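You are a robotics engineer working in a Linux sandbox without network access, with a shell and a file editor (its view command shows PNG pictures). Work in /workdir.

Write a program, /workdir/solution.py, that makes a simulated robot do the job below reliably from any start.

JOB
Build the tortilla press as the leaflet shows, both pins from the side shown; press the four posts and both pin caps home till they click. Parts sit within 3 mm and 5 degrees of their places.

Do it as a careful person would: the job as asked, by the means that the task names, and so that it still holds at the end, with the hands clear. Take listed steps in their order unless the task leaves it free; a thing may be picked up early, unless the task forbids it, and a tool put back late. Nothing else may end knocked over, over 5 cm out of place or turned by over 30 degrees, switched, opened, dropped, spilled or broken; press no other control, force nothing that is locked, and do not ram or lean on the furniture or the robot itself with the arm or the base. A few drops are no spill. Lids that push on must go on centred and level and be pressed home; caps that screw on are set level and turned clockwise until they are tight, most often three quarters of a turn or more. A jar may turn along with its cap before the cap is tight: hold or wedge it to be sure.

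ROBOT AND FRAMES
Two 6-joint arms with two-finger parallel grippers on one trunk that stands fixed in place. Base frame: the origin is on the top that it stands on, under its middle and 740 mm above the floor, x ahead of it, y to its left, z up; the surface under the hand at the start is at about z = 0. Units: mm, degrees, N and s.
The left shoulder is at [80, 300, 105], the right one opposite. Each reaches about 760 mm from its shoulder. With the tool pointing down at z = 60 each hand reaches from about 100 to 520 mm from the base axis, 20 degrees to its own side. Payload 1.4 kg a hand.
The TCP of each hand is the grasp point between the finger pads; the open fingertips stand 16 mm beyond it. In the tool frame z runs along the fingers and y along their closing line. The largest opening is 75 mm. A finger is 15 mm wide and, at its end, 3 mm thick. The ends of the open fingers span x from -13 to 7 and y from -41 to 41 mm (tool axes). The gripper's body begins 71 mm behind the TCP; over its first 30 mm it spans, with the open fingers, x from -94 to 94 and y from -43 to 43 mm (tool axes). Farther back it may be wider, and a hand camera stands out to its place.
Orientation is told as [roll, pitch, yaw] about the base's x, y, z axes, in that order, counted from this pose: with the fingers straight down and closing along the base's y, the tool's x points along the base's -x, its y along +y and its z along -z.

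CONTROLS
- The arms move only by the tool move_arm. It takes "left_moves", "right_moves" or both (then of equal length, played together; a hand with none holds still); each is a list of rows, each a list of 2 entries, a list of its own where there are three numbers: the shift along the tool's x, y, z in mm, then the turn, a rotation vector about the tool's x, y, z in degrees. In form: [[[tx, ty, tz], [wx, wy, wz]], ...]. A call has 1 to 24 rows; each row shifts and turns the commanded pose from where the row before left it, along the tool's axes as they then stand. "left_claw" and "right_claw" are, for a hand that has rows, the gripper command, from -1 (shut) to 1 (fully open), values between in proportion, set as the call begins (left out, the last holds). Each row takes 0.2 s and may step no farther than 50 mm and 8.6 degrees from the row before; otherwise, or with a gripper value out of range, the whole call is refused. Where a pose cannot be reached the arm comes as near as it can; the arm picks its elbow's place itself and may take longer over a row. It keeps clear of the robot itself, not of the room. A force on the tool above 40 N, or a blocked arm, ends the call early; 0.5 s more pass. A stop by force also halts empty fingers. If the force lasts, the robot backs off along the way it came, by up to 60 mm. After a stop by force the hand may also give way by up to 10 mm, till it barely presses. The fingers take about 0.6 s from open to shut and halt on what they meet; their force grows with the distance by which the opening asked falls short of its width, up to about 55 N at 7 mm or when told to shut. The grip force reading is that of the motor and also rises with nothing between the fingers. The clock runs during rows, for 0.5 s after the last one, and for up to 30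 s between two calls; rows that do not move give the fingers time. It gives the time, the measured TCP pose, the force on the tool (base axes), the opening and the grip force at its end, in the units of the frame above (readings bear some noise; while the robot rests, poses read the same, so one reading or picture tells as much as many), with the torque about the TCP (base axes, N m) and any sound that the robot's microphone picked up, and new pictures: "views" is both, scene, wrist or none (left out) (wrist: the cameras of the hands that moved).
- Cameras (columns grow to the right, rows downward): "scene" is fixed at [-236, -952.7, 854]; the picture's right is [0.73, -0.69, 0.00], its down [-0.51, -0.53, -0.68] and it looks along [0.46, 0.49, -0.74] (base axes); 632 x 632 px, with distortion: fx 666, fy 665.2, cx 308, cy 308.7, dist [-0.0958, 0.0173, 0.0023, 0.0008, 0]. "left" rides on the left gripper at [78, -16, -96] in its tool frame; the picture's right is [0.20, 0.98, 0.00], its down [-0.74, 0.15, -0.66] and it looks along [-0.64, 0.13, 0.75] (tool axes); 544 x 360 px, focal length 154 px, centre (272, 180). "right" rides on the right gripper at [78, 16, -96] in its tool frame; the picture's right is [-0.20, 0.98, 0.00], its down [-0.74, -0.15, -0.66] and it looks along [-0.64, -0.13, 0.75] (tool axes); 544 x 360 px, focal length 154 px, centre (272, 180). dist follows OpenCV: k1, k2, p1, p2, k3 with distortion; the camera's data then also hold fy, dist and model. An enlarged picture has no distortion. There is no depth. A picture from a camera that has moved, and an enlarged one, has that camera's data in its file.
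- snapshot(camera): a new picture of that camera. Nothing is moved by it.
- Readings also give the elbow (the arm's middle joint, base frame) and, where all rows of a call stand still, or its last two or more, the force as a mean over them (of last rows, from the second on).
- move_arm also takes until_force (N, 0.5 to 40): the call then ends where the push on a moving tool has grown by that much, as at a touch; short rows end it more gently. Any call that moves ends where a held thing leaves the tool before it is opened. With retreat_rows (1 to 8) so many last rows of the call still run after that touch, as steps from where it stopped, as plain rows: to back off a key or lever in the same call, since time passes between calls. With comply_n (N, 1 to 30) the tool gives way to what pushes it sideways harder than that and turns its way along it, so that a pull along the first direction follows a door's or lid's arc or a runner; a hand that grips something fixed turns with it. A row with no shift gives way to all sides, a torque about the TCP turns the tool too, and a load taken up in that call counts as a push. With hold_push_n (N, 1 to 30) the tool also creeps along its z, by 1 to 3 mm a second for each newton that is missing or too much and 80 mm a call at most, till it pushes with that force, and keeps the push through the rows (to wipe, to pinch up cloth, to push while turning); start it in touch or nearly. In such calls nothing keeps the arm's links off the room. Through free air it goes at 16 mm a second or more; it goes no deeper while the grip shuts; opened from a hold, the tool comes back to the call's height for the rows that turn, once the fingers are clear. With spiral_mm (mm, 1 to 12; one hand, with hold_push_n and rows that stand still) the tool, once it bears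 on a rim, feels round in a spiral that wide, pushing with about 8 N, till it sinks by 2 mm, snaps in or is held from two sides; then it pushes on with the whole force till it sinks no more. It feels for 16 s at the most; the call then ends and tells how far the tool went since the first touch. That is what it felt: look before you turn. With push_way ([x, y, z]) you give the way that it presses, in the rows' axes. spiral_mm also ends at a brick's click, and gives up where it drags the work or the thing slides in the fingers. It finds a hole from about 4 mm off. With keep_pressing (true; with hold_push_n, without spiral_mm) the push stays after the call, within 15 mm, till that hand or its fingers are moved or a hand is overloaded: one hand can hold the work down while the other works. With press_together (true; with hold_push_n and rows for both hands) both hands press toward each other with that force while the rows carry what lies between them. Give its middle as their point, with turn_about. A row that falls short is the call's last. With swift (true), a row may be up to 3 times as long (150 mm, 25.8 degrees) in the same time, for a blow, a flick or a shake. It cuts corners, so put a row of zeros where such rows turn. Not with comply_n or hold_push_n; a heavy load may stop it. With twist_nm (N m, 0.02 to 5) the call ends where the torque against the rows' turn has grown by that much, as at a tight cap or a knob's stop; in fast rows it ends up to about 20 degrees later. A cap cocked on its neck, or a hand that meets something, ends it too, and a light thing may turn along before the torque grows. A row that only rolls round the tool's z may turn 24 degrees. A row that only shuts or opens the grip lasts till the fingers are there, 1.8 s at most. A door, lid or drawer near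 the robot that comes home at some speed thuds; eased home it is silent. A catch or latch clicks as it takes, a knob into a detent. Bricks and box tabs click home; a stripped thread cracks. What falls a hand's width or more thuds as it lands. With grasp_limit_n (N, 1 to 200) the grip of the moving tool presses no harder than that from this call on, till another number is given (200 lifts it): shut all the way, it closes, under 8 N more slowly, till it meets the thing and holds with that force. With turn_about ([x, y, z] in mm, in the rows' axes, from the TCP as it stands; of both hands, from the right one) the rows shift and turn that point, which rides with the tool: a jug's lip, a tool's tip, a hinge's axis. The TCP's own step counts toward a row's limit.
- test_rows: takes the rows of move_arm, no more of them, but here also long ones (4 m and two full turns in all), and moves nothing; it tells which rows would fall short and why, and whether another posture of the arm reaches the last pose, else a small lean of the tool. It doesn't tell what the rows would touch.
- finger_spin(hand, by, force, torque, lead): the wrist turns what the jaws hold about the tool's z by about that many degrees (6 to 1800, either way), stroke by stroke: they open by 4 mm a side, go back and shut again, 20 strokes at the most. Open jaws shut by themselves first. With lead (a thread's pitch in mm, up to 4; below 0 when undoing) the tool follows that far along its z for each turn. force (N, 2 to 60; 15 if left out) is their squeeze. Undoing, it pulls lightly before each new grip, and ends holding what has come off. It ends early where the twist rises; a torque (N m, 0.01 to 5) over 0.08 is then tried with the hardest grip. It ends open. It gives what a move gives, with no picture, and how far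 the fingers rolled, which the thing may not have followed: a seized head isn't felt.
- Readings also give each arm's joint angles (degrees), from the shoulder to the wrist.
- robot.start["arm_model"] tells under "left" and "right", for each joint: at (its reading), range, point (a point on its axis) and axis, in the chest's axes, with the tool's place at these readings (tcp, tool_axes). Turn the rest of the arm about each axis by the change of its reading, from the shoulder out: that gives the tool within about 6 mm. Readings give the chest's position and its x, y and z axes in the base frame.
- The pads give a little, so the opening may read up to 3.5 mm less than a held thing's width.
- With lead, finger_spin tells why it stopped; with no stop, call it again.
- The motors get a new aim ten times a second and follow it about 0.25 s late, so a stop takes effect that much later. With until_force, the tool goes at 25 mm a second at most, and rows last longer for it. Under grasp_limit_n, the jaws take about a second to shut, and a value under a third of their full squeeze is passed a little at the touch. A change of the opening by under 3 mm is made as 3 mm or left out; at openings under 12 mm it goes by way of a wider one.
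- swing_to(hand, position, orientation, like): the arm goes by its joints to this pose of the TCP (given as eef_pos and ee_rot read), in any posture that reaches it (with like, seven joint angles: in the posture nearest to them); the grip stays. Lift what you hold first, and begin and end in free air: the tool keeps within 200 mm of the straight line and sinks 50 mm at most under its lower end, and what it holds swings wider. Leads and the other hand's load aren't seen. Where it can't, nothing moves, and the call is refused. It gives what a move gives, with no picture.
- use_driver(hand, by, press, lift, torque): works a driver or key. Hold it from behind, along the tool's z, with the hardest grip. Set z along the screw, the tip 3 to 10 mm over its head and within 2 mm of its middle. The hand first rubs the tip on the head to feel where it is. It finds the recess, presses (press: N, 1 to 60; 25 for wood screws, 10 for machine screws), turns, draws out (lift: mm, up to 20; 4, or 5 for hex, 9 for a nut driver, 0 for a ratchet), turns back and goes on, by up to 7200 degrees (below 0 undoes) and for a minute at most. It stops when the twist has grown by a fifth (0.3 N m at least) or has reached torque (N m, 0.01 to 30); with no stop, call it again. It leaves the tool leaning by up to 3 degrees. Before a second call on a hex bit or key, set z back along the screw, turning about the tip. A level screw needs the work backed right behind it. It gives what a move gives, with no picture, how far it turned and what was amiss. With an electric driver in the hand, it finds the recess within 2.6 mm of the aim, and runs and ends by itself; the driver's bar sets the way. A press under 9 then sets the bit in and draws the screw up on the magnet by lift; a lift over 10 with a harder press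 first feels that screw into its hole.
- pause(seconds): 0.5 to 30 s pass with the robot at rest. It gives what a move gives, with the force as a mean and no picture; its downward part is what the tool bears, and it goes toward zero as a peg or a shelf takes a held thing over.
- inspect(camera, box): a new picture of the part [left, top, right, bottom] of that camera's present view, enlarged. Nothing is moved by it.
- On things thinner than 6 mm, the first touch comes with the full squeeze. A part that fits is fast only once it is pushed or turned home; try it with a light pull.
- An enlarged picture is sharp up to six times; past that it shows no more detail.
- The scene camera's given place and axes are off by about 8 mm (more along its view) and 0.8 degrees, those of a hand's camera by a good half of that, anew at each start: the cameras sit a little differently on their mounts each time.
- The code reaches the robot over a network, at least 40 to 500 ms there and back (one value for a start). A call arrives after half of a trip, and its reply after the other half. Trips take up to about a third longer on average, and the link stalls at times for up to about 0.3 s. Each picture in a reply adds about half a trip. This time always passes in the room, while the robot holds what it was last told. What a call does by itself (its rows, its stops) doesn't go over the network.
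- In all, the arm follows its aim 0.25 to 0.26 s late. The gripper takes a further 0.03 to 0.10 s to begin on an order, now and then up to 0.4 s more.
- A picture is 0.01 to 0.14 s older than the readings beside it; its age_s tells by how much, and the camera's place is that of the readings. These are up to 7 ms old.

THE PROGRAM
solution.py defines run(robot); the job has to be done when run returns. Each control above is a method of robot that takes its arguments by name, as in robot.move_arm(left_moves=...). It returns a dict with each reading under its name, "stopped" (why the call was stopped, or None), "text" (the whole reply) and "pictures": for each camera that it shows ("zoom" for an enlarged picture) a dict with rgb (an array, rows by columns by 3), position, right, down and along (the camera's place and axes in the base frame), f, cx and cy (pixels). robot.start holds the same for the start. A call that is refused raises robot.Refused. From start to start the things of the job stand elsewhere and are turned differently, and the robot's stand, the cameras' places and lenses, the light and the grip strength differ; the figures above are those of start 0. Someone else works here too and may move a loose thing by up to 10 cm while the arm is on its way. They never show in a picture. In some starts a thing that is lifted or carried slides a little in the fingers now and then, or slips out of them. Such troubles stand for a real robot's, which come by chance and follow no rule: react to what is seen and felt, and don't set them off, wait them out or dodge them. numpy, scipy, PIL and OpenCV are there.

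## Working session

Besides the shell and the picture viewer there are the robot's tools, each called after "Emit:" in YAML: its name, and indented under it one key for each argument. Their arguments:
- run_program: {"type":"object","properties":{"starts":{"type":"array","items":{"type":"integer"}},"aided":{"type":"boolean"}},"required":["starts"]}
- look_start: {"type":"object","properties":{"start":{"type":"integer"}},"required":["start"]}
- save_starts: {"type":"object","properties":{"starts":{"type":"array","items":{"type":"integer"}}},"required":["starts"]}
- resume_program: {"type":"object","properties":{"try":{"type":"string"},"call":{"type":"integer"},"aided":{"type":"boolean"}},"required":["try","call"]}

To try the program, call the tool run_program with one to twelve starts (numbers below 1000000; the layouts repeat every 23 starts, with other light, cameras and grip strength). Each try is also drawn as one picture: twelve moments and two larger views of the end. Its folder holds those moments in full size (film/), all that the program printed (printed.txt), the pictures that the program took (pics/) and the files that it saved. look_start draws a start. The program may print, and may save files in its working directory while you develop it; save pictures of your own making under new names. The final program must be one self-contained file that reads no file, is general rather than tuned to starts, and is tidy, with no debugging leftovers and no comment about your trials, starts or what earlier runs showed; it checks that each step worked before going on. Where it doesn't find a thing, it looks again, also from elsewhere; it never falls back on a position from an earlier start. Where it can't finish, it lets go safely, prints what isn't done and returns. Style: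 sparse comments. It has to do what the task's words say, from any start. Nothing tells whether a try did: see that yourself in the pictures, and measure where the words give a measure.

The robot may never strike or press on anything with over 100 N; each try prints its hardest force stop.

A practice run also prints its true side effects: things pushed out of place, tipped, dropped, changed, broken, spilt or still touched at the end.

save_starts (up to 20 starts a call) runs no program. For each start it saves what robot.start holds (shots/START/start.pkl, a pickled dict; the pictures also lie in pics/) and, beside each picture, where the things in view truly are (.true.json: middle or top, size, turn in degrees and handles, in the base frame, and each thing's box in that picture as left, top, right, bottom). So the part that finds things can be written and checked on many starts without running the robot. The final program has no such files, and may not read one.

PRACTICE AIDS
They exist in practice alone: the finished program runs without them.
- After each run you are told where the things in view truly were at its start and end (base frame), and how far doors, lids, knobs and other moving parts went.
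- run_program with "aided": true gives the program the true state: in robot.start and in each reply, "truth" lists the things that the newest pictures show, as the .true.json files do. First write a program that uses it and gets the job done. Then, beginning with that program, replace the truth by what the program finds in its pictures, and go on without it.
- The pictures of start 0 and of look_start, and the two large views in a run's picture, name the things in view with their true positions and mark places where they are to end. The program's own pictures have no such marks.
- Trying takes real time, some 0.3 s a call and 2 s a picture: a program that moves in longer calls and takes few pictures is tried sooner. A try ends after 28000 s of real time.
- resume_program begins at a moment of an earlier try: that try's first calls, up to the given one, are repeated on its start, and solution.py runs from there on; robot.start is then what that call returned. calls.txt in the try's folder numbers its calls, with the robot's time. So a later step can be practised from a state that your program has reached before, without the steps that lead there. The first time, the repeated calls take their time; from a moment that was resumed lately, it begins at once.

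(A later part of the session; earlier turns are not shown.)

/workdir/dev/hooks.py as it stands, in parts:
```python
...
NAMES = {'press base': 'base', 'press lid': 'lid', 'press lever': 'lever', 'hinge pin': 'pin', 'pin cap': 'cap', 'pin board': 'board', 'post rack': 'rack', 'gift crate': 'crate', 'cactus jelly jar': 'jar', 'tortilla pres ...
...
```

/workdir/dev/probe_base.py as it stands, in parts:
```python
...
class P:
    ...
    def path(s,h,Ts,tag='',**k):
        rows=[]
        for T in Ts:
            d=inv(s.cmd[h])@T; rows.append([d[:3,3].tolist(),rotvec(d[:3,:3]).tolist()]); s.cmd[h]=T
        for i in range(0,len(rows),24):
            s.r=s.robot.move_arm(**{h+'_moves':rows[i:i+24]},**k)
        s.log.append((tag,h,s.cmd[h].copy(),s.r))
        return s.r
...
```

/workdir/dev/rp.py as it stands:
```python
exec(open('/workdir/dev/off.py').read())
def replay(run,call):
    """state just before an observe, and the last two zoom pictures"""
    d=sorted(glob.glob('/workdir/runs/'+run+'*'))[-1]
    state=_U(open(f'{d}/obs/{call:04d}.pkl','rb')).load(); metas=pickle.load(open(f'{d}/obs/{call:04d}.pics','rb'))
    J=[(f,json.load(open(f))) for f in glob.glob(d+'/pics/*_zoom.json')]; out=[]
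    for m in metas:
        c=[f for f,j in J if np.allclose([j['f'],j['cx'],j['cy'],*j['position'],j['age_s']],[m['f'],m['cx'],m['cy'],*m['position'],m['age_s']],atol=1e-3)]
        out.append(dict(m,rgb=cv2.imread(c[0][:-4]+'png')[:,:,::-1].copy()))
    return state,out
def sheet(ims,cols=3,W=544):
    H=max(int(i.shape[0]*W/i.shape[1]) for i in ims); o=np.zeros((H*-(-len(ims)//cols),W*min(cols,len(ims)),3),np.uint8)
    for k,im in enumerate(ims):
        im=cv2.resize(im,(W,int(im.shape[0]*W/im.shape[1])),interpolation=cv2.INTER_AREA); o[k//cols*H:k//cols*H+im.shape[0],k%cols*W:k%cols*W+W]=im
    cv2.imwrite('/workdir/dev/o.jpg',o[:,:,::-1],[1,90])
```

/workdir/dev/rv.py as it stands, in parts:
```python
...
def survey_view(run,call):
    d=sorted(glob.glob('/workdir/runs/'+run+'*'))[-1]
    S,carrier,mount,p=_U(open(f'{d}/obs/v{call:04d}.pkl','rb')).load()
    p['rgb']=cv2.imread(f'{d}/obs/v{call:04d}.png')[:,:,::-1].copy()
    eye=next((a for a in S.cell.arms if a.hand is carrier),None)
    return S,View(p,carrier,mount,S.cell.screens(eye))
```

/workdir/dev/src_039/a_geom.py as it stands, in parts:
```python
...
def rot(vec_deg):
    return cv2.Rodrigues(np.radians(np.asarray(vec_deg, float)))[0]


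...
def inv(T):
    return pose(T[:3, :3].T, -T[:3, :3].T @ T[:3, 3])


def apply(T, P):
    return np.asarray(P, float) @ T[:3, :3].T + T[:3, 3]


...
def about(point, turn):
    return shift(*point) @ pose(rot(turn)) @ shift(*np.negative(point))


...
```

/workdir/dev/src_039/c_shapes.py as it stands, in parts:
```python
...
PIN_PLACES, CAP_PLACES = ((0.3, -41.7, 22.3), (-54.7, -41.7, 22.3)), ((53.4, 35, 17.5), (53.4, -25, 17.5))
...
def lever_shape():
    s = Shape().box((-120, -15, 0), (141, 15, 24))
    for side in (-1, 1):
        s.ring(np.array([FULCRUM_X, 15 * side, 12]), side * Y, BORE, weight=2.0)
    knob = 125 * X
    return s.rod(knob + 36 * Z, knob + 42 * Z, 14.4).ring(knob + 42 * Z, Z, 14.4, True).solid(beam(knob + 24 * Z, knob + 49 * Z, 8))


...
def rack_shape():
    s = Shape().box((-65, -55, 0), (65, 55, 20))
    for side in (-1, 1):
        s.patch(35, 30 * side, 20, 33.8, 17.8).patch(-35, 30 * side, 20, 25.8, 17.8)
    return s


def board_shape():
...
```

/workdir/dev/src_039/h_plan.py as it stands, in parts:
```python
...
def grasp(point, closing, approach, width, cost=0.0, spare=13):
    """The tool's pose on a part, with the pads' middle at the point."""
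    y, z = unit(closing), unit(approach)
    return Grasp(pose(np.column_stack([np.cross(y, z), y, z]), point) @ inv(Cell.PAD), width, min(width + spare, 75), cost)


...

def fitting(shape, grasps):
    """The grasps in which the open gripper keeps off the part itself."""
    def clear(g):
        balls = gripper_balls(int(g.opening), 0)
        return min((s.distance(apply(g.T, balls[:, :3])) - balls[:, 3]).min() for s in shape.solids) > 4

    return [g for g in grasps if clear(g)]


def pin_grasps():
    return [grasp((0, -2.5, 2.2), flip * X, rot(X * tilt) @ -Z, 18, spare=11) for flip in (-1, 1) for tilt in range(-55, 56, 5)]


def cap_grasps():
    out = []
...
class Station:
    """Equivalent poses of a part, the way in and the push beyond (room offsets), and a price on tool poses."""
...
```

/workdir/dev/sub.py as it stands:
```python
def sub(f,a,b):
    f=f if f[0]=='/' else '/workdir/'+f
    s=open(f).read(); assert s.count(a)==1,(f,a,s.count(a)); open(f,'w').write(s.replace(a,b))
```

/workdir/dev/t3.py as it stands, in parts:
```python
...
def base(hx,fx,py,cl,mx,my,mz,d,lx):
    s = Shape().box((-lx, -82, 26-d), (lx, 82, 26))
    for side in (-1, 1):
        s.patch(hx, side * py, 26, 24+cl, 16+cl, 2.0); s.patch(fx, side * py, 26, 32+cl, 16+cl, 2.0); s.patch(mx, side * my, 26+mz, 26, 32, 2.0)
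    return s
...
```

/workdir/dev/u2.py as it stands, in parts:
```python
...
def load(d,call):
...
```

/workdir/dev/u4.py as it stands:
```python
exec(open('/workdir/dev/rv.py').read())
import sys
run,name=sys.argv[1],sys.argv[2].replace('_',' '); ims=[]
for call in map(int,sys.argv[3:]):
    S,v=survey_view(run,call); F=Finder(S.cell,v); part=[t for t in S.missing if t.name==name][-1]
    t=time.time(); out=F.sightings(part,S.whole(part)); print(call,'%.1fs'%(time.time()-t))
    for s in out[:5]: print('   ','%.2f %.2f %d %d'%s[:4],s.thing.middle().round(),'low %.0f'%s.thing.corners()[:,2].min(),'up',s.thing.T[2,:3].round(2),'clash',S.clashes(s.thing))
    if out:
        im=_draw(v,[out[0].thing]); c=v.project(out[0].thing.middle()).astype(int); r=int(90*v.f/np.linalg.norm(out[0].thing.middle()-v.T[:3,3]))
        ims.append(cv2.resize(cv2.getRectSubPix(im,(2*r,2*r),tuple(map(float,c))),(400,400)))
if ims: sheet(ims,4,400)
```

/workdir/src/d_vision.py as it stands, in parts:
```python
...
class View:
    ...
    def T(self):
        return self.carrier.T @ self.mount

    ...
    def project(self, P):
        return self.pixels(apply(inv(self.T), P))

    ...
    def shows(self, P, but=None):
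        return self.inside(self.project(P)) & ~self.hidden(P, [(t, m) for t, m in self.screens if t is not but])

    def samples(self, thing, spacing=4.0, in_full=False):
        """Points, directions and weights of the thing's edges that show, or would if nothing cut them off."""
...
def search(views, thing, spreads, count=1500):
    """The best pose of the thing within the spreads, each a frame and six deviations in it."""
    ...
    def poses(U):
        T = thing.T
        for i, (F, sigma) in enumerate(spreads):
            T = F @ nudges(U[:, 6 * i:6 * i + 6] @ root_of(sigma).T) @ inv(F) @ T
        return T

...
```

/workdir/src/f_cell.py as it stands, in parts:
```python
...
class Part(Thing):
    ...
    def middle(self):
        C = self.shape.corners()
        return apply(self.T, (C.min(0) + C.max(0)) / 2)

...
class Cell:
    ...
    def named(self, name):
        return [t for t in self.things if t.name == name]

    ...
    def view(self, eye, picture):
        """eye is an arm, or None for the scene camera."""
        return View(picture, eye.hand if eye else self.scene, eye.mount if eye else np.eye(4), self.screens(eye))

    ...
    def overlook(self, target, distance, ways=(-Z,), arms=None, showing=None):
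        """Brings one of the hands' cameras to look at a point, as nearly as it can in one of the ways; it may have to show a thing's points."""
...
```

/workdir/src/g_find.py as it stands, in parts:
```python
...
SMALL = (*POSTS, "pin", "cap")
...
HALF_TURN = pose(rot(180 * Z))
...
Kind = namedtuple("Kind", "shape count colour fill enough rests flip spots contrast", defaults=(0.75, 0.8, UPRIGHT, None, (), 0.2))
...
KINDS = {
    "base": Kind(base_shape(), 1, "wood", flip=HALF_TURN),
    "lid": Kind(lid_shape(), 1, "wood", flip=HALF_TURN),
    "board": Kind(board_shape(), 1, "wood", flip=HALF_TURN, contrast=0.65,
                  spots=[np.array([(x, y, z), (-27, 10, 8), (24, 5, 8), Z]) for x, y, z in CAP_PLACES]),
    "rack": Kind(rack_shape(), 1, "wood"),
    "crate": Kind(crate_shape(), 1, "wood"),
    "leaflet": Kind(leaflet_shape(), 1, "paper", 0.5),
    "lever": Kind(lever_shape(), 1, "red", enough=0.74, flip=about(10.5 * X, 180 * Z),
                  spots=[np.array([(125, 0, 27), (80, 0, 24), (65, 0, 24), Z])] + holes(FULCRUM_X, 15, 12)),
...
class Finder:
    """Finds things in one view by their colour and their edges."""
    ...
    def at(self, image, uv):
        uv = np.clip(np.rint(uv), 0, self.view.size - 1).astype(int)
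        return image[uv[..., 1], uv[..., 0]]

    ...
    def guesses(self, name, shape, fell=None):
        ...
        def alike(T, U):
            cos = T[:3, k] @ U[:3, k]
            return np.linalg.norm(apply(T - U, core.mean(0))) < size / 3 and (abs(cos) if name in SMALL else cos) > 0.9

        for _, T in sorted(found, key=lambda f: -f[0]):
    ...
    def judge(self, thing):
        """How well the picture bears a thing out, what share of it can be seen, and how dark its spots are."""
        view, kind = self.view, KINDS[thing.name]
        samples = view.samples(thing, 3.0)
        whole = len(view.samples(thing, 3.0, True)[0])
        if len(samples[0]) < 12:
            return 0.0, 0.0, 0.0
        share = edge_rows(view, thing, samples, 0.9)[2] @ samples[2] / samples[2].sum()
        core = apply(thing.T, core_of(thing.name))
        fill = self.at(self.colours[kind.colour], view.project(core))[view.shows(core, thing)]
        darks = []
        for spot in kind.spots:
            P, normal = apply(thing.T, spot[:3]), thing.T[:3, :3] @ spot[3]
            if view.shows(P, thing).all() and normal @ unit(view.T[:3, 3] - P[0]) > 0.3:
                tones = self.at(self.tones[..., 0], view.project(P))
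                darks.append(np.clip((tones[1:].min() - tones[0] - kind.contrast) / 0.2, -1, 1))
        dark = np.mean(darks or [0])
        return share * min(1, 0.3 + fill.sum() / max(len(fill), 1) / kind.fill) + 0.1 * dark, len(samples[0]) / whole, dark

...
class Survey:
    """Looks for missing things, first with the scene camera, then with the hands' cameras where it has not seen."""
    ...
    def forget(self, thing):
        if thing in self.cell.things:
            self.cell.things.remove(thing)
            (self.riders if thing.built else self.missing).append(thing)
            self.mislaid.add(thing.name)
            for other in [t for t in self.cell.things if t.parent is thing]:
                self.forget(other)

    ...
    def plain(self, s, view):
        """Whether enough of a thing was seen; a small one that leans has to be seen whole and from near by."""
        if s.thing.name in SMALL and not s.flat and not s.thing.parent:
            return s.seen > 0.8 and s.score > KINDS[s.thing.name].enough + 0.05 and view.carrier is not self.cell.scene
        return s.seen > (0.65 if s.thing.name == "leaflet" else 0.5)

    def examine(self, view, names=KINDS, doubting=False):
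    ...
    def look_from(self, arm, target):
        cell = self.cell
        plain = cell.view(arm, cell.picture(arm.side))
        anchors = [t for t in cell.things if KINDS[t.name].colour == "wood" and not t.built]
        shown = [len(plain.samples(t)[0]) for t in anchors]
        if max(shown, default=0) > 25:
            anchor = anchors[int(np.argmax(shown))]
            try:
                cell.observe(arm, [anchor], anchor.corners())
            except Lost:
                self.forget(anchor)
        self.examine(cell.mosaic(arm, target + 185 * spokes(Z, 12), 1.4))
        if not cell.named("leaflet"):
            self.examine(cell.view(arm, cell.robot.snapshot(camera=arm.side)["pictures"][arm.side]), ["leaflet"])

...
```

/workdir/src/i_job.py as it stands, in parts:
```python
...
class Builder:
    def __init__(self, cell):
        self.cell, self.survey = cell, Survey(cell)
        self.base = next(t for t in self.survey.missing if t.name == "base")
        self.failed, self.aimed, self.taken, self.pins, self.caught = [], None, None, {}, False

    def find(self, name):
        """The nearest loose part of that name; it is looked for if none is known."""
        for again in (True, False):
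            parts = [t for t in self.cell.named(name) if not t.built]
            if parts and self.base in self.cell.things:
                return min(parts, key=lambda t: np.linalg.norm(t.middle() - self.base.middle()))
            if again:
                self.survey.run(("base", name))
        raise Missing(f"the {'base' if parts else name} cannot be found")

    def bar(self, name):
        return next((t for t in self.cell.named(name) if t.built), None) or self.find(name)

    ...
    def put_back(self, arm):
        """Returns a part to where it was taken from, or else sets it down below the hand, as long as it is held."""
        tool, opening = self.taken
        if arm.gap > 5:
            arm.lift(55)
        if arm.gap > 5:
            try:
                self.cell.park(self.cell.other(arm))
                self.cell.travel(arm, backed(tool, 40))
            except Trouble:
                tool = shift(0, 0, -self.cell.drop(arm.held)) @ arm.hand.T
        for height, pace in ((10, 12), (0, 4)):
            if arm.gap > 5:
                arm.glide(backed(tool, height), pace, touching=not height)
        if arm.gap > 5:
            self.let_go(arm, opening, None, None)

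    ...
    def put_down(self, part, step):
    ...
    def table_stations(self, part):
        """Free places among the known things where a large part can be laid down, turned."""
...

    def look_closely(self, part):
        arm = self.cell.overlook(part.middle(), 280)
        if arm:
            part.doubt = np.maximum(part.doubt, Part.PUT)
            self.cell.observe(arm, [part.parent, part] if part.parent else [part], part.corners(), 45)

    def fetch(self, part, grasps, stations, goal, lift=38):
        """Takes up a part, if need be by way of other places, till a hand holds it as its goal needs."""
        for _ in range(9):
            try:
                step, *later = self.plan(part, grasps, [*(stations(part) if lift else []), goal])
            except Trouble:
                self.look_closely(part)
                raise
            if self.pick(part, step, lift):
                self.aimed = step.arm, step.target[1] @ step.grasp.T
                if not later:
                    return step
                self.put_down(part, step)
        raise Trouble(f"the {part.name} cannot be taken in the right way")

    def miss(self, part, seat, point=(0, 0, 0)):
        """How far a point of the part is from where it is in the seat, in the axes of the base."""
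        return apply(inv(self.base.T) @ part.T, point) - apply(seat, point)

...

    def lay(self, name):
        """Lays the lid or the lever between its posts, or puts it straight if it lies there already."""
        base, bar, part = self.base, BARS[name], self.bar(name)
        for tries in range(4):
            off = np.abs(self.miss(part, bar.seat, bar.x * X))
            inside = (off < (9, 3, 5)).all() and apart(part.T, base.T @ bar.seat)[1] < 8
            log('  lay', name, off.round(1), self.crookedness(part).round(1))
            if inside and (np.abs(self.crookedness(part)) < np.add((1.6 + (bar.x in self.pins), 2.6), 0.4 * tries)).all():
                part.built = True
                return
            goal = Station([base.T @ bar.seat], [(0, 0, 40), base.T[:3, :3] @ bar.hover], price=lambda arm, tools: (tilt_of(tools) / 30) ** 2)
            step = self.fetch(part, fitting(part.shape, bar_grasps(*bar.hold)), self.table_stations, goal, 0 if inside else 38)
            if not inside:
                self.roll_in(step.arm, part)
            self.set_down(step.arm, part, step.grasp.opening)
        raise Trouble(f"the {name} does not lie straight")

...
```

```bash
cd /workdir; cat src/d_vision.py | sed -n 1,175p
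```

```text
class Thing:
    def __init__(self, name="", shape=None, T=None):
        self.name, self.shape, self.T, self.covariance = name, shape, T, None


class View:
    """A picture, taken by a camera that sits at mount on its carrier."""
    BINS, GAMMA = 12, 1.8
    TONES = np.float32([[0.33, 1.4, 0], [0.34, -1.4, 1.4], [0.33, 0, -1.4]])

    def __init__(self, picture, carrier, mount, screens=()):
        self.rgb, self.f = picture["rgb"], picture["f"]
        self.centre = np.array([picture["cx"], picture["cy"]]) - 0.5
        self.size = np.array(self.rgb.shape[1::-1])
        self.carrier, self.mount, self.screens = carrier, mount, list(screens)
        light = cv2.GaussianBlur((self.rgb.astype(np.float32) + 25) ** self.GAMMA, (0, 0), 0.8)
        self.slopes = [cv2.Scharr(light, cv2.CV_32F, *d, scale=1 / 32 / self.GAMMA) for d in ((1, 0), (0, 1))]
        self.light = light
        self.grain = max(0.006, 2.2 * float(np.median(np.linalg.norm(self.slopes[0][::3, ::3] / light[::3, ::3] @ self.TONES, axis=2))))
        self.distances = None

    @property
    def T(self):
        return self.carrier.T @ self.mount

    def pixels(self, C):
        return self.f * C[..., :2] / np.maximum(C[..., 2:], 1.0) + self.centre

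    def project(self, P):
        return self.pixels(apply(inv(self.T), P))

    def inside(self, uv, border=2):
        return ((uv >= border) & (uv <= self.size - 1 - border)).all(-1)

    def hidden(self, P, screens):
        out, eye = np.zeros(len(P), bool), self.T[:3, 3]
        for thing, margin in screens:
            back = inv(thing.T)
            e, Q = apply(back, eye), apply(back, P)
            rays = (Q - e) / np.linalg.norm(Q - e, axis=1, keepdims=True)
            for solid in thing.shape.solids:
                c = solid.centre - e
                near = ~out & (c @ c - np.maximum(rays @ c, 0) ** 2 < (solid.radius + 2 * abs(margin)) ** 2)
                if near.any() and solid.distance(e) > margin + 12:
                    out[near] = solid.hides(e, Q[near], margin)
        return out

    def shows(self, P, but=None):
        return self.inside(self.project(P)) & ~self.hidden(P, [(t, m) for t, m in self.screens if t is not but])

    def samples(self, thing, spacing=4.0, in_full=False):
        """Points, directions and weights of the thing's edges that show, or would if nothing cut them off."""
        rel = inv(self.T) @ thing.T
        P, D, W = thing.shape.outline(inv(rel)[:3, 3])
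        C = apply(rel, P)
        uv = self.pixels(C)
        step = np.linalg.norm(self.pixels(apply(rel, P + Shape.STEP * D)) - uv, axis=1)
        step = np.where((self.inside(uv, 3) | in_full) & (C[:, 2] > 20), step, 0)
        keep = np.flatnonzero(np.diff(np.cumsum(step) // spacing, prepend=0))
        screens = [(t, m) for t, m in self.screens if t is not thing and not in_full] + [(thing, -0.1)]
        keep = keep[~self.hidden(apply(thing.T, P[keep]), screens)]
        return P[keep], D[keep], W[keep]

    def edge_distances(self):
        """For each direction, how many half pixels every pixel is from an edge that runs that way."""
        if self.distances is None:
            gx, gy = (cv2.transform(g / self.light, self.TONES.T) for g in self.slopes)
            xx, yy, xy = (np.einsum("ijk,ijk->ij", a, b) for a, b in ((gx, gx), (gy, gy), (gx, gy)))
            del gx, gy
            size = np.sqrt(np.hypot(xx - yy, 2 * xy)) * 20 / self.grain
            angle = 0.5 * np.arctan2(cv2.blur(2 * xy, (3, 3)), cv2.blur(xx - yy, (3, 3)))
            edge = cv2.Canny(np.int16(size * np.cos(angle)), np.int16(size * np.sin(angle)), 35, 70, L2gradient=True) > 0
            turn = angle[edge] * self.BINS / np.pi + self.BINS / 2
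            self.distances = np.ones((self.BINS, *edge.shape), np.uint8)
            for k, plane in enumerate(self.distances):
                plane[edge] = np.abs((turn - k + self.BINS / 2) % self.BINS - self.BINS / 2) > 1.15
                plane[:] = np.minimum(2 * cv2.distanceTransform(plane, cv2.DIST_L2, 3) + 0.5, 255)
        return self.distances

    def agreement(self, samples, poses, tolerance):
        """How well the sampled edges meet the picture's, for each of many poses."""
        P, D, W = samples
        rel = np.float32(inv(self.T) @ poses)
        turn = rel[:, :3, :3].transpose(0, 2, 1)
        C = np.float32(P) @ turn + rel[:, None, :3, 3]
        uv = self.pixels(C)
        d = self.pixels(C + np.float32(D) @ turn) - uv
        k = np.rint(np.arctan2(d[..., 1], d[..., 0]) * self.BINS / np.pi).astype(int) % self.BINS
        at = np.clip(np.rint(uv), 0, self.size - 1).astype(int)
        gap = self.edge_distances()[k, at[..., 1], at[..., 0]] / np.float32(2 * tolerance)
        return np.where(self.inside(uv), 1 / (1 + gap ** 2), 0.25) @ W / max(W.sum(), 1e-9)

    def crossings(self, uv, normal, reach):
        """Offsets and strengths of the edges met along each normal."""
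        s = np.arange(-reach - 1, reach + 2, dtype=np.float32)
        tangent = normal[:, ::-1] * (-1, 1)
        lines = [np.float32(uv[:, None] + s[:, None] * normal[:, None] + k * tangent[:, None]) for k in (-1.5, 0, 1.5)]
        gx, gy, light = (sum(cv2.remap(m, at, None, cv2.INTER_LINEAR, None, cv2.BORDER_REPLICATE) for at in lines) for m in (*self.slopes, self.light))
        across, along = (gx * d[:, :1, None] + gy * d[:, 1:, None] for d in np.float32([normal, tangent]))
        g, contrast, skew = (np.linalg.norm(v @ self.TONES, axis=2) for v in (across, across / light, along / light))
        a, b, c = g[:, :-2], g[:, 1:-1], g[:, 2:]
        clean = np.maximum(contrast - 1.5 * skew - 0.3 * self.grain, 0)[:, 1:-1] * ((b > a) & (b >= c))
        offset = s[1:-1] + np.clip((c - a) / np.maximum(4 * b - 2 * a - 2 * c, 1e-9), -0.5, 0.5)
        return offset, clean ** 2 / (clean ** 2 + 0.035 * clean + self.grain ** 2)


def nudges(V):
    T = np.tile(np.eye(4), (len(V), 1, 1))
    T[:, :3, :3], T[:, :3, 3] = Rotation.from_rotvec(V[:, 3:], degrees=True).as_matrix(), V[:, :3]
    return T


def nudge(v):
    return pose(rot(v[3:]), v[:3])


def twist(T):
    return np.concatenate([T[:3, 3], rotvec(T[:3, :3])])


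def adjoint(T):
    A = np.zeros((6, 6))
    A[:3, :3] = A[3:, 3:] = T[:3, :3]
    A[:3, 3:] = np.radians(np.cross(T[:3, 3], T[:3, :3].T).T)
    return A


def search(views, thing, spreads, count=1500):
    """The best pose of the thing within the spreads, each a frame and six deviations in it."""
    sights = [(view, [a[::1 + len(a) // 110] for a in view.samples(thing)]) for view in views]
    sights = [(view, samples) for view, samples in sights if len(samples[0]) >= 8]
    if not sights:
        return thing.T
    rng = np.random.default_rng(0)

    def poses(U):
        T = thing.T
        for i, (F, sigma) in enumerate(spreads):
            T = F @ nudges(U[:, 6 * i:6 * i + 6] @ root_of(sigma).T) @ inv(F) @ T
        return T

    U = rng.normal(size=(2 * count, 6 * len(spreads)))
    scatters = [np.median([np.linalg.norm(view.project(apply(T, P)) - view.project(apply(thing.T, P)), axis=1) for T in poses(U[:20])])
                for view, (P, _, _) in sights]
    U *= rng.uniform(0.2, 1.4, (len(U), 1))
    for scale in (0.4, 0.25, 0.14, 0.08, 0.04):
        scores = [view.agreement(samples, poses(U), max(1.5, 0.5 * scale * scatter)) for (view, samples), scatter in zip(sights, scatters)]
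        score = np.average(scores, 0, [min(len(samples[0]), 50) for _, samples in sights]) - 0.004 * (U ** 2).sum(1)
        best = U[np.argsort(-score)[:30]]
        U = np.vstack([best, np.repeat(best, count // 30, 0) + scale * rng.normal(size=(count // 30 * 30, U.shape[1]))])
    return poses(best[:1])[0]


def root_of(sigma):
    return np.diag(np.asarray(sigma, float)) if np.ndim(sigma) == 1 else sigma


class Tie:
    """Holds b where it now is on a (None: in the room), within six deviations in the frame F."""

    def __init__(self, a, b, F, sigma):
        self.a, self.b, self.stiffness = a or Thing(T=np.eye(4)), b, np.linalg.inv(root_of(sigma))
        self.on_a, self.on_b = inv(self.a.T) @ F, inv(b.T) @ F

    def strain(self):
        return self.stiffness @ twist(inv(self.a.T @ self.on_a) @ self.b.T @ self.on_b)

    def rows(self):
        a, b = (self.stiffness @ adjoint(inv(F)) for F in (self.on_a, self.on_b))
        return -self.strain(), [(self.a, -a), (self.b, b)]


def edge_rows(view, thing, samples, width):
```

```bash
cd /workdir; cat dev/rv.py | head -30; python3 dev/u4.py 042_start139 pin 517; cp dev/o.jpg /tmp/a.jpg; python3 dev/u4.py 042_start159 pin 451 457; cp dev/o.jpg /tmp/b.jpg;  python3 dev/u4.py 042_start140 pin 47; cp dev/o.jpg /tmp/c.jpg; python3 - <<'E'
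import cv2,numpy as np
a,b,c=[cv2.imread(f'/tmp/{k}.jpg') for k in 'abc']
cv2.imwrite('/workdir/dev/o.jpg',np.hstack([a[:400,:400],b[:400,:800],c[:400,:400]]))
E
```

```text
exec(open('/workdir/dev/rp.py').read())
def survey_view(run,call):
    d=sorted(glob.glob('/workdir/runs/'+run+'*'))[-1]
    S,carrier,mount,p=_U(open(f'{d}/obs/v{call:04d}.pkl','rb')).load()
    p['rgb']=cv2.imread(f'{d}/obs/v{call:04d}.png')[:,:,::-1].copy()
    eye=next((a for a in S.cell.arms if a.hand is carrier),None)
    return S,View(p,carrier,mount,S.cell.screens(eye))
517 3.0s
    0.87 1.00 1 1 [ 280. -331.   15.] low 8 up [ 0.   -0.07  1.  ] clash False
    0.84 1.00 1 0 [ 279. -331.   15.] low 8 up [-0.23 -0.06  0.97] clash False
    0.83 0.99 1 0 [ 280. -331.   14.] low 7 up [-0.62 -0.06  0.79] clash False
    0.82 0.99 1 0 [ 280. -331.   14.] low 7 up [-0.   -0.06  1.  ] clash False
    0.82 1.00 1 0 [ 276. -333.   20.] low 13 up [-0.05 -0.08  1.  ] clash False
451 2.1s
    0.86 0.28 1 1 [ 237. -251.   15.] low 8 up [-0.   -0.07  1.  ] clash True
    0.81 0.58 1 0 [ 227. -256.   33.] low 22 up [0.61 0.05 0.79] clash False
    0.74 0.60 1 0 [ 216. -265.   57.] low 25 up [-0.04  0.54  0.84] clash False
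    0.68 0.94 1 0 [ 225. -277.   37.] low 7 up [-0.04 -0.62  0.78] clash False
    0.47 0.97 1 0 [498. 718.  47.] low 39 up [-0.01 -0.03  1.  ] clash False
457 1.8s
    0.73 0.89 1 1 [ 314. -189.   15.] low 8 up [ 0.   -0.07  1.  ] clash False
    0.63 0.98 1 0 [ 311. -183.   24.] low 15 up [-0.  0.  1.] clash False
    0.62 0.98 1 0 [ 310. -182.   28.] low 16 up [0.   0.07 1.  ] clash False
    0.54 0.37 1 0 [ 239. -257.   22.] low 13 up [0. 0. 1.] clash True
    0.44 0.95 1 0 [ 307. -160.   41.] low 18 up [-0.   -0.47  0.89] clash False
47 0.6s
    0.69 0.74 1 1 [241. 436.   7.] low 0 up [ 0.   -0.07  1.  ] clash False
    0.62 1.00 1 1 [165. 288.   6.] low -1 up [ 0.   -0.07  1.  ] clash False
    0.58 1.00 1 0 [165. 288.   6.] low -2 up [-0.11 -0.11  0.99] clash False
    0.56 1.00 1 1 [164. 343.   6.] low -1 up [-0.   -0.07  1.  ] clash False
    0.53 1.00 1 1 [164. 340.   6.] low -0 up [-0.   -0.07  1.  ] clash False
```

View /workdir/dev/o.jpg

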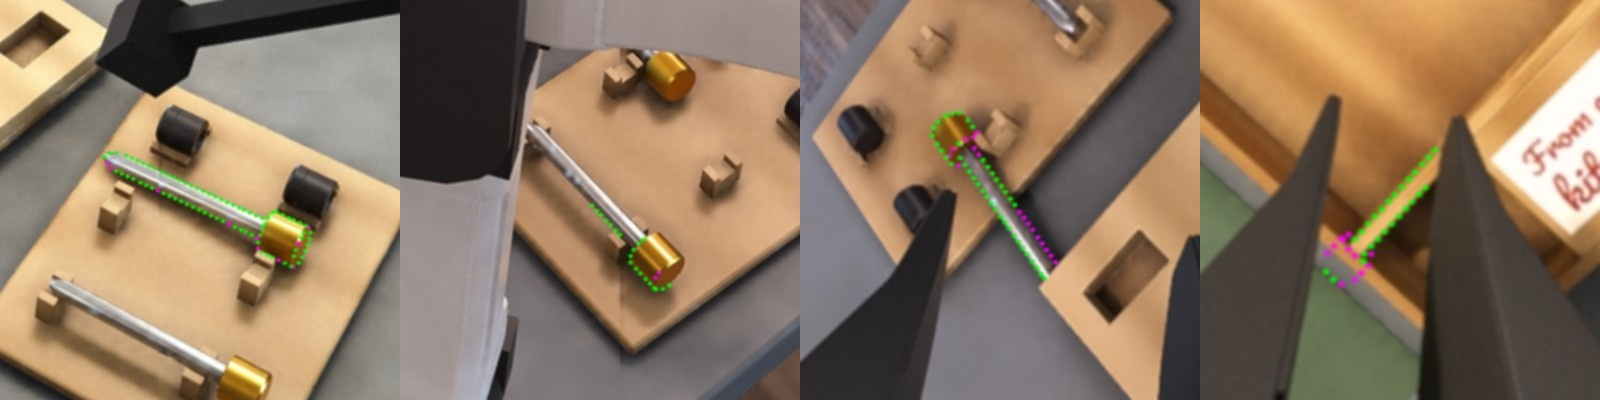

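```bash
cd /workdir; grep -E "sight|examined|survey|gone" runs/042_start140/log.txt | head -64 | cut -c1-150 | grep -E "board|rack|pin|cap|gone|examined.*\(.[a-z]"; python3 - <<'E'
import cv2
im=cv2.imread('/workdir/runs/042_start140/obs/o0019_s.jpg'); print(im.shape)
cv2.imwrite('/workdir/dev/o.jpg',cv2.resize(im[500:1500,500:1700],(1080,900),interpolation=cv2.INTER_AREA))
E
```

```text
[19]   sight board 0.97 0.54 0 [ 291. -571.   10.]
[19]   sight board 0.97 0.64 1 [ 236. -425.   10.]
[19] examined (1676, 1811) 35s [('base', 340, -245), ('lid', 217, 15), ('board', 235, -426), ('leaflet', 573, -287), ('tall post', 377, -403), ('tall 
[22] survey ['rack', 'crate', 'lever', 'jar', 'jar', 'pin', 'pin', 'cap', 'cap'] [ 340. -245.   13.] left
[30] survey ['rack', 'crate', 'lever', 'jar', 'jar', 'pin', 'pin', 'cap', 'cap'] [ 339. -241.   13.] right
[37] survey ['rack', 'crate', 'lever', 'jar', 'jar', 'pin', 'pin', 'cap', 'cap'] [380.   7.  24.] right
[40]   sight cap 0.66 0.58 0 [ 360. -112.    9.]
[40] examined (547, 544) 4s [('lever', 380, 11)]
[45] survey ['rack', 'crate', 'jar', 'jar', 'pin', 'pin', 'cap', 'cap'] [347. 338.  19.] left
[47]   sight pin 0.72 1.00 1 [290. 265.  46.]
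[47] examined (495, 545) 15s [('crate', 293, 356), ('pin', 290, 265)]
[53] survey ['rack', 'jar', 'jar', 'pin', 'cap', 'cap'] [ 360. -112.    9.] left
[62] survey ['rack', 'jar', 'jar', 'pin', 'cap', 'cap'] [ 540. -400.    0.] right
[70] survey ['rack', 'jar', 'jar', 'pin', 'cap', 'cap'] [ 160. -600.    0.] right
[78] survey ['rack', 'jar', 'jar', 'pin', 'cap', 'cap'] [ 580. -280.    0.] right
[86] survey ['rack', 'jar', 'jar', 'pin', 'cap', 'cap'] [180. 200.   0.] right
[89]   sight pin 0.52 0.99 1 [228. 280.  46.]
[89] examined (500, 544) 5s [('jar', 313, 171)]
[94] survey ['rack', 'jar', 'pin', 'cap', 'cap'] [ 540. -460.    0.] right
[103] survey ['rack', 'jar', 'pin', 'cap', 'cap'] [380. 160.   0.] left
[106] examined (469, 545) 3s [('jar', 203, 171)]
[112] survey ['rack', 'pin', 'cap', 'cap'] [ 80. -40.   0.] left
[120] survey ['rack', 'pin', 'cap', 'cap'] [ 240. -860.    0.] right
[122]   sight cap 0.70 0.51 0 [  72. -718.    9.]
[127] survey ['rack', 'pin', 'cap', 'cap'] [  72. -718.    9.] right
[254]   gone board [ 248. -413.   10.]
[254]   sight board 1.03 0.60 1 [ 290. -573.   10.]
[254]   sight rack 0.97 0.92 1 [ 247. -422.   10.]
(1676, 1811, 3)
```

View /workdir/dev/o.jpg

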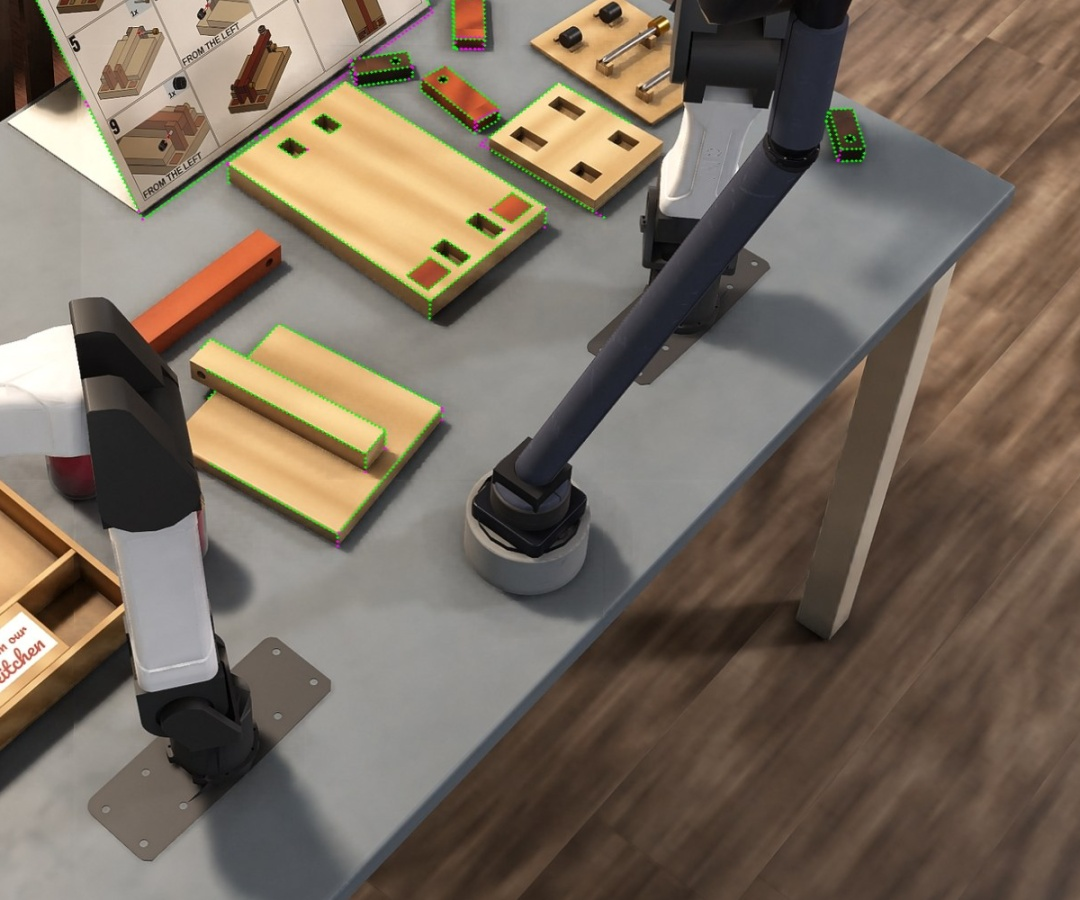

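```bash
cd /workdir
python3 - <<'E'
exec(open('dev/sub.py').read())
sub('src/g_find.py','''    "board": Kind(board_shape(), 1, "wood", flip=HALF_TURN, contrast=0.65,
                  spots=[np.array([(x, y, z), (-27, 10, 8), (24, 5, 8), Z]) for x, y, z in CAP_PLACES]),
    "rack": Kind(rack_shape(), 1, "wood"),
''','''    "rack": Kind(rack_shape(), 1, "wood"),
    "board": Kind(board_shape(), 1, "wood", flip=HALF_TURN, contrast=0.65,
                  spots=[np.array([(x, y, z), (-27, 10, 8), (24, 5, 8), Z]) for x, y, z in CAP_PLACES]),
''')
sub('src/g_find.py','''"lever": Kind(lever_shape(), 1, "red", enough=0.74, flip''','''"lever": Kind(lever_shape(), 1, "red", enough=0.74, rests=(np.eye(3), rot(90 * X), rot(-90 * X)), flip''')
E
cat > dev/u9.py <<'E'
# replays the first scene view of runs through Survey.examine and compares with the layout's truth
exec(open('/workdir/dev/rv.py').read())
import json
half=int(sys.argv[1])
dirs=[d for d in sorted(glob.glob('/workdir/runs/0*_start*')) if glob.glob(d+'/obs/v*.png') and re.search(sys.argv[2],d)]
for d in dirs[half::2]:
    n=int(d.split('start')[1]); call=int(sorted(glob.glob(d+'/obs/v*.png'))[0][-8:-4])
    try: S0,v=survey_view(os.path.basename(d),call)
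    except Exception as e: print(d[-12:],'unreadable',e); continue
    if S0.cell.things: continue
    truth={}
    for f in glob.glob(f'/workdir/shots/{n%23}/pics/*.true.json'):
        J=json.load(open(f))
        for t in (J if isinstance(J,list) else J['things']): truth[(NAMES.get(t['name'],t['name']),*np.round(t['centre']))]=t
    S=Survey(S0.cell); t0=time.time(); S.examine(v,doubting=True)
    b=S.cell.named('base'); tb=[k for k in truth if k[0]=='base']
    off=b[0].middle()[:2]-tb[0][1:3] if b else np.zeros(2)
    bad=[]; steel=[]
    F=Finder(S.cell,v)
    for t in S.cell.things:
        ds=[np.hypot(*(t.middle()[:2]-off-k[1:3])) for k in truth if k[0]==t.name]
        if t.name!='leaflet' and min(ds or [0])>22 or t.name=='lever' and t.T[2,2]<0.9: bad.append((t.name,t.middle().round().tolist()))
        if t.name=='pin':
            P=apply(t.T,np.outer(range(15,80,5),Y)); steel.append(round(F.at(F.colours['wood'],v.project(P))[v.shows(P,t)].mean(),2))
    print(d[-12:],'%.0fs'%(time.time()-t0),'missing',[t.name for t in S.missing if t.name not in('jar','crate')],'BAD' if bad else '',bad or '',*steel,flush=True)
E
(python3 dev/u9.py 0 '0(30|39|42)_' > /tmp/u9a.txt 2>&1 & python3 dev/u9.py 1 '0(30|39|42)_' > /tmp/u9b.txt 2>&1; wait); sort /tmp/u9a.txt /tmp/u9b.txt | cut -c1-170
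```

```text
/030_start92 32s missing []   0.0 0.0
/030_start93 27s missing ['lid']   0.0 0.0
/030_start98 34s missing []   0.0 0.0
030_start101 32s missing ['lid', 'short post', 'pin']   0.0
030_start104 37s missing []   0.0 0.0
030_start108 50s missing ['base', 'leaflet', 'tall post']   0.0 0.0
030_start109 43s missing ['base', 'short post']   0.0 0.0
030_start110 38s missing ['lid', 'short post']   0.0 0.0
030_start111 26s missing []   0.0 0.0
030_start112 32s missing ['lid', 'short post'] BAD [('jar', [208.0, 296.0, 41.0])] 0.0 0.0
030_start113 30s missing ['base', 'board', 'lever', 'tall post', 'short post', 'pin', 'pin', 'cap', 'cap']  
030_start114 29s missing ['tall post', 'tall post', 'short post']   0.0 0.0
039_start115 36s missing ['cap']   0.0 0.0
039_start116 25s missing ['lever']   0.0 0.0
039_start118 32s missing ['rack', 'short post']   0.0 0.0
039_start120 35s missing ['rack', 'board', 'short post', 'pin', 'pin', 'cap', 'cap']  
039_start121 31s missing []   0.0 0.0
039_start124 39s missing ['base', 'tall post', 'short post']   0.0 0.0
039_start127 33s missing ['lid']   0.0 0.0
039_start129 25s missing ['short post']   0.0 0.0
039_start130 30s missing ['lever']   0.0 0.0
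039_start132 33s missing []   0.0 0.0
039_start136 41s missing []   0.0 0.0
039_start137 41s missing ['board', 'tall post', 'short post', 'pin', 'pin', 'cap', 'cap']  
042_start138 34s missing ['lid', 'lever', 'cap']   0.0 0.0
042_start139 37s missing ['base', 'rack', 'leaflet', 'tall post'] BAD [('lid', [244.0, 203.0, 21.0])] 0.0 0.0
042_start140 30s missing ['board', 'lever', 'pin', 'pin', 'cap', 'cap']  
042_start141 31s missing ['rack', 'tall post', 'tall post', 'short post', 'short post']   0.0 0.0
042_start144 31s missing []   0.0 0.0
042_start147 35s missing ['short post', 'pin']   0.0
042_start152 32s missing ['tall post', 'short post']   0.0 0.0
042_start159 31s missing ['rack', 'board', 'lever', 'pin', 'pin', 'cap', 'cap']  
```

```bash
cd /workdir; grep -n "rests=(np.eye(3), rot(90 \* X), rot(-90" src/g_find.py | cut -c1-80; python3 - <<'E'
exec(open('dev/sub.py').read())
sub('src/g_find.py','''        darks = []
        for spot in kind.spots:''','''        if thing.name == "pin":
            shaft = apply(thing.T, np.outer(range(15, 80, 5), Y))
            wooden = self.at(self.colours["wood"], view.project(shaft))[view.shows(shaft, thing)]
            share *= 1 - 0.5 * wooden.sum() / max(len(wooden), 1)
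        darks = []
        for spot in kind.spots:''')
sub('src/g_find.py','''        anchors = [t for t in cell.things if KINDS[t.name].colour == "wood" and not t.built]
        shown = [len(plain.samples(t)[0]) for t in anchors]
        if max(shown, default=0) > 25:
            anchor = anchors[int(np.argmax(shown))]
            try:
''','''        shown = {t: len(plain.samples(t)[0]) for t in cell.things if KINDS[t.name].colour == "wood" and not t.built}
        anchors = sorted([t for t in shown if shown[t] > 25], key=shown.get, reverse=True)
        for anchor in anchors[:1] + [t for t in anchors[1:] if np.linalg.norm(t.middle() - target) < 200]:
            try:
''')
sub('src/h_plan.py','''def pin_grasps():
    return [grasp((0, -2.5, 2.2), flip * X, rot(X * tilt) @ -Z, 18, spare=11) for flip in (-1, 1) for tilt in range(-55, 56, 5)]
''','''def pin_grasps():
    out = [grasp((0, -2.5, 2.2), flip * X, rot(X * tilt) @ -Z, 18, spare=11) for flip in (-1, 1) for tilt in range(-55, 56, 5)]
    return out + [grasp((0, y, z), flip * X, rot(X * tilt) @ -Z, 8, 4 + y / 20, 12)
                  for y, z in ((26, 3.0), (40, 3.6), (54, 4.2)) for flip in (-1, 1) for tilt in (-20, 0, 20)]
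''')
E
sed -n '/^def gripper_balls/,/^def base_shape/p' src/c_shapes.py; sed -n '/^def finger_shape/,/^def gripper_balls/p' src/c_shapes.py | head -50
```

```text
34:    "lever": Kind(lever_shape(), 1, "red", enough=0.74, rests=(np.eye(3), rot
40:    "cap": Kind(cap_shape(), 2, "black", rests=(np.eye(3), rot(90 * X), rot(-
def gripper_balls(gap, camera_y):
    """The gripper as balls (x, y, z, radius); those of the fingertips come first."""
    rows = []
    for z, back, thick in ((16, -6.5, 3), (9, -13, 4), (1, -20, 5.3), (-11, -31, 7.2), (-22, -45, 12), (-33, -60, 16), (-45, -92, 22), (-58, -92, 24)):
        for x in np.linspace(back, 6.5, int(np.ceil((6.5 - back) / 11)) + 1):
            rows += [(x, side * (gap / 2 + y), z, 0) for side in (-1, 1) for y in (0, thick)]
    rows += [(x, y, -68, 11) for x in np.linspace(-83, -7, 5) for y in np.linspace(-33, 33, 5)]
    rows += [(-44, 0, z, 31) for z in range(-90, -181, -22)] + [(-82, 0, -90, 18)]
    rows += [(x, camera_y * x / 78, -103, 7) for x in range(0, 70, 12)] + [(78, camera_y, -96, 18)]
    return np.array(rows, float)
def finger_shape(side):
    s, m, out = Shape(), np.array([1.0, side, 1.0]), side * Y
    back = m * [(5.5, 3, 15.7), (6.3, 7.2, -11.5), (7, 18.7, -40)]
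    s.line(back[0], back[1], X, out).line(back[1], back[2], X, out).line(m * (5.5, 0, 15.7), back[0], X, Z, 4.0)
    s.line(m * (4, 0, 16), m * (-5.5, 0, 16), Z, -out, 2.0).line(m * (-5.5, 0, 16), m * (-34, 0.5, -20), unit(Z - X), -out)
    tip = [(6, 0, 16), (-6.5, 0, 16), (6, 3, 16), (-6.5, 3, 16)]
    knee = [(6.5, 0.5, -11.5), (-31, 0.5, -11.5), (6.5, 7.2, -11.5), (-31, 7.2, -11.5)]
    heel = [(8, 1, -44), (8, 21, -44), (-72, 1, -42), (-72, 20, -42)]
    return s.solid(m * (tip + knee)).solid(m * (knee + heel)).solid(m * corners_of((-92, 0, -60), (8, 24, -44)))


def gripper_shape(gap):
    s = Shape().joined(finger_shape(1), shift(0, gap / 2)).joined(finger_shape(-1), shift(0, -gap / 2))
    return s.solid(corners_of((-94, -43, -76), (4, 43, -56))).solid(beam((-44, 0, -76), (-44, 0, -195), 32))


@lru_cache(maxsize=None)
def gripper_balls(gap, camera_y):
```

```bash
cd /workdir; python3 - <<'E'
exec(open('dev/sub.py').read())
sub('src/h_plan.py','((26, 3.0), (40, 3.6), (54, 4.2))','((26, 2.0), (40, 2.4), (54, 2.8))')
sub('src/h_plan.py','''def fitting(shape, grasps):''','''def side_grasps(up):
    """For the lever when one of its sides is up."""
    return [grasp((15 + dx, 8 * up, 12), flip * Z, rot(Z * tilt) @ Y * -up, 24, (dx / 25) ** 2, 9)
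            for flip in (-1, 1) for tilt in range(-40, 41, 10) for dx in (-24, 0, 24)]


def fitting(shape, grasps):''')
sub('src/g_find.py','''            return np.linalg.norm(apply(T - U, core.mean(0))) < size / 3 and (abs(cos) if name in SMALL else cos) > 0.9
''','''            return np.linalg.norm(apply(T - U, core.mean(0))) < size / 3 and (abs(cos) if name in SMALL else min(cos, T[:3, 2] @ U[:3, 2])) > 0.9
''')
s=open('src/i_job.py').read()
s=s.replace('arm.gap > 5','arm.gap > 3'); open('src/i_job.py','w').write(s)
sub('src/i_job.py','''        self.failed, self.aimed, self.taken, self.pins, self.caught = [], None, None, {}, False
''','''        self.failed, self.awkward, self.pins = [], set(), {}
        self.aimed, self.taken, self.caught = None, None, False
''')
sub('src/i_job.py','''                return min(parts, key=lambda t: np.linalg.norm(t.middle() - self.base.middle()))
''','''                return min(parts, key=lambda t: (t in self.awkward, np.linalg.norm(t.middle() - self.base.middle())))
''')
sub('src/i_job.py','''    def look_closely(self, part):
        arm = self.cell.overlook(part.middle(), 280)
        if arm:
''','''    def reconsider(self, part):
        """A part for which there is no plan gets a close look; the next time, the small parts round it are looked for anew."""
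        if part in self.awkward:
            for thing in [t for t in self.cell.things if t.name in SMALL and not t.built and np.linalg.norm(t.middle() - part.middle()) < 120]:
                self.survey.forget(thing)
        self.awkward ^= {part}
        arm = part in self.awkward and self.cell.overlook(part.middle(), 280)
        if arm:
''')
sub('src/i_job.py','self.look_closely(part)','self.reconsider(part)')
sub('src/i_job.py','''    def lay(self, name):
''','''    def turn_upright(self, part):
        """Rolls a bar that lies on its side so far that, let go, it tips onto its bottom."""
        up = np.sign(part.T[2, 1])
        tipped = about(-15 * up * Y, 30 * up * X)
        places = sorted(self.table_stations(part), key=lambda s: s.cost)[:40]
        step = self.fetch(part, side_grasps(up), lambda part: [], Station([s.poses[0] @ tipped for s in places]))
        self.put_down(part, step)
        part.T = step.target[1] @ inv(tipped)

    def lay(self, name):
''')
sub('src/i_job.py','''        for tries in range(4):
            off = np.abs(self.miss(part, bar.seat, bar.x * X))
''','''        if abs(part.T[2, 1]) > 0.7:
            self.turn_upright(part)
        for tries in range(4):
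            off = np.abs(self.miss(part, bar.seat, bar.x * X))
''')
E
ls runs/042_start152/obs | grep -E "^v0[56].*png" | tr '\n' ' '; grep -E "examined" runs/042_start152/log.txt | sed -n '/^\[5[5-9]/p;/^\[6[0-2]/p' | cut -c1-120;  python3 dev/u4.py 042_start152 lever $(ls runs/042_start152/obs | grep -E "^v0(5[5-9]|6[01]).*png" | cut -c2-5 | tr '\n' ' ') 2>&1 | cut -c1-120
```

```text
v0566.png v0572.png v0580.png v0588.png v0605.png v0611.png v0643.png v0649.png v0666.png v0672.png v0692.png v0698.png [57] examined (555, 544) 1s []
[566] examined (1712, 1809) 7s []
[572] examined (360, 1042) 2s []
[580] examined (360, 964) 3s [('cap', 305, -389)]
[588] examined (520, 544) 3s [('lever', 540, 252)]
[605] examined (1712, 1809) 3s []
[611] examined (482, 545) 2s [('lever', 542, 249)]
566 3.8s
    0.60 0.60 0 1 [739.  79.  15.] low -0 up [ 0. -1. -0.] clash False
    0.57 0.49 0 1 [744. 153.  15.] low -0 up [-0.  1.  0.] clash False
    0.54 0.70 0 0 [747.  71.  21.] low 0 up [-0.05 -1.   -0.06] clash False
    0.54 0.45 0 1 [723. 126.  25.] low -0 up [ 0. -0.  1.] clash False
    0.54 0.60 0 1 [724.  90.  15.] low -0 up [ 0.    1.   -0.01] clash False
572 0.6s
    0.10 0.00 1 0 [309. -22.  93.] low 69 up [ 0. -0.  1.] clash False
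    -0.04 0.00 1 0 [506. 232.  92.] low 66 up [0.01 0.02 1.  ] clash False
    -0.04 0.00 1 0 [506. 232.  24.] low -2 up [0.01 0.02 1.  ] clash False
580 3.1s
    0.62 0.77 0 0 [ 706. -503.   23.] low -0 up [ 0.06 -1.    0.01] clash False
    0.61 0.76 0 1 [ 701. -483.   15.] low -0 up [-0. -1. -0.] clash False
    0.61 0.78 0 1 [ 688. -484.   15.] low -0 up [-0. -1. -0.] clash False
    0.55 0.94 0 1 [ 604. -490.   15.] low -0 up [ 0. -1. -0.] clash False
    0.54 1.00 0 1 [ 593. -489.   15.] low -0 up [-0. -1.  0.] clash False
588 2.4s
    1.03 1.00 1 1 [553. 257.  14.] low -1 up [ 0.  1. -0.] clash False
    1.03 1.00 1 1 [553. 257.  14.] low -1 up [ 0.  1. -0.] clash False
    1.02 1.00 1 1 [530. 247.  15.] low -0 up [ 0. -1. -0.] clash False
    1.01 1.00 1 1 [530. 247.  15.] low -1 up [ 0. -1. -0.] clash False
    0.99 1.00 1 0 [553. 257.  15.] low -2 up [0.02 1.   0.  ] clash False
605 3.8s
    0.67 0.58 0 1 [762. 358.  15.] low -1 up [ 0. -1. -0.] clash False
    0.64 0.50 0 1 [740. 157.  15.] low -0 up [ 0.    1.   -0.01] clash False
    0.63 0.55 0 1 [755. 140.  15.] low -0 up [ 0.  1. -0.] clash False
    0.57 0.08 0 0 [544. 255.  24.] low -3 up [ 0.01 -0.03  1.  ] clash False
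    0.57 0.63 0 1 [739.  78.  15.] low -0 up [ 0. -1. -0.] clash False
611 2.6s
    1.02 0.79 1 1 [555. 256.  14.] low -1 up [ 0.  1. -0.] clash False
    1.00 0.96 1 1 [532. 247.  15.] low -1 up [ 0. -1. -0.] clash False
    0.99 0.96 1 1 [531. 247.  15.] low -0 up [ 0. -1. -0.] clash False
    0.96 0.95 1 0 [532. 246.  15.] low -4 up [ 0.03 -1.   -0.  ] clash False
    0.89 0.94 1 1 [542. 248.  26.] low 0 up [-0.    0.01  1.  ] clash False
```

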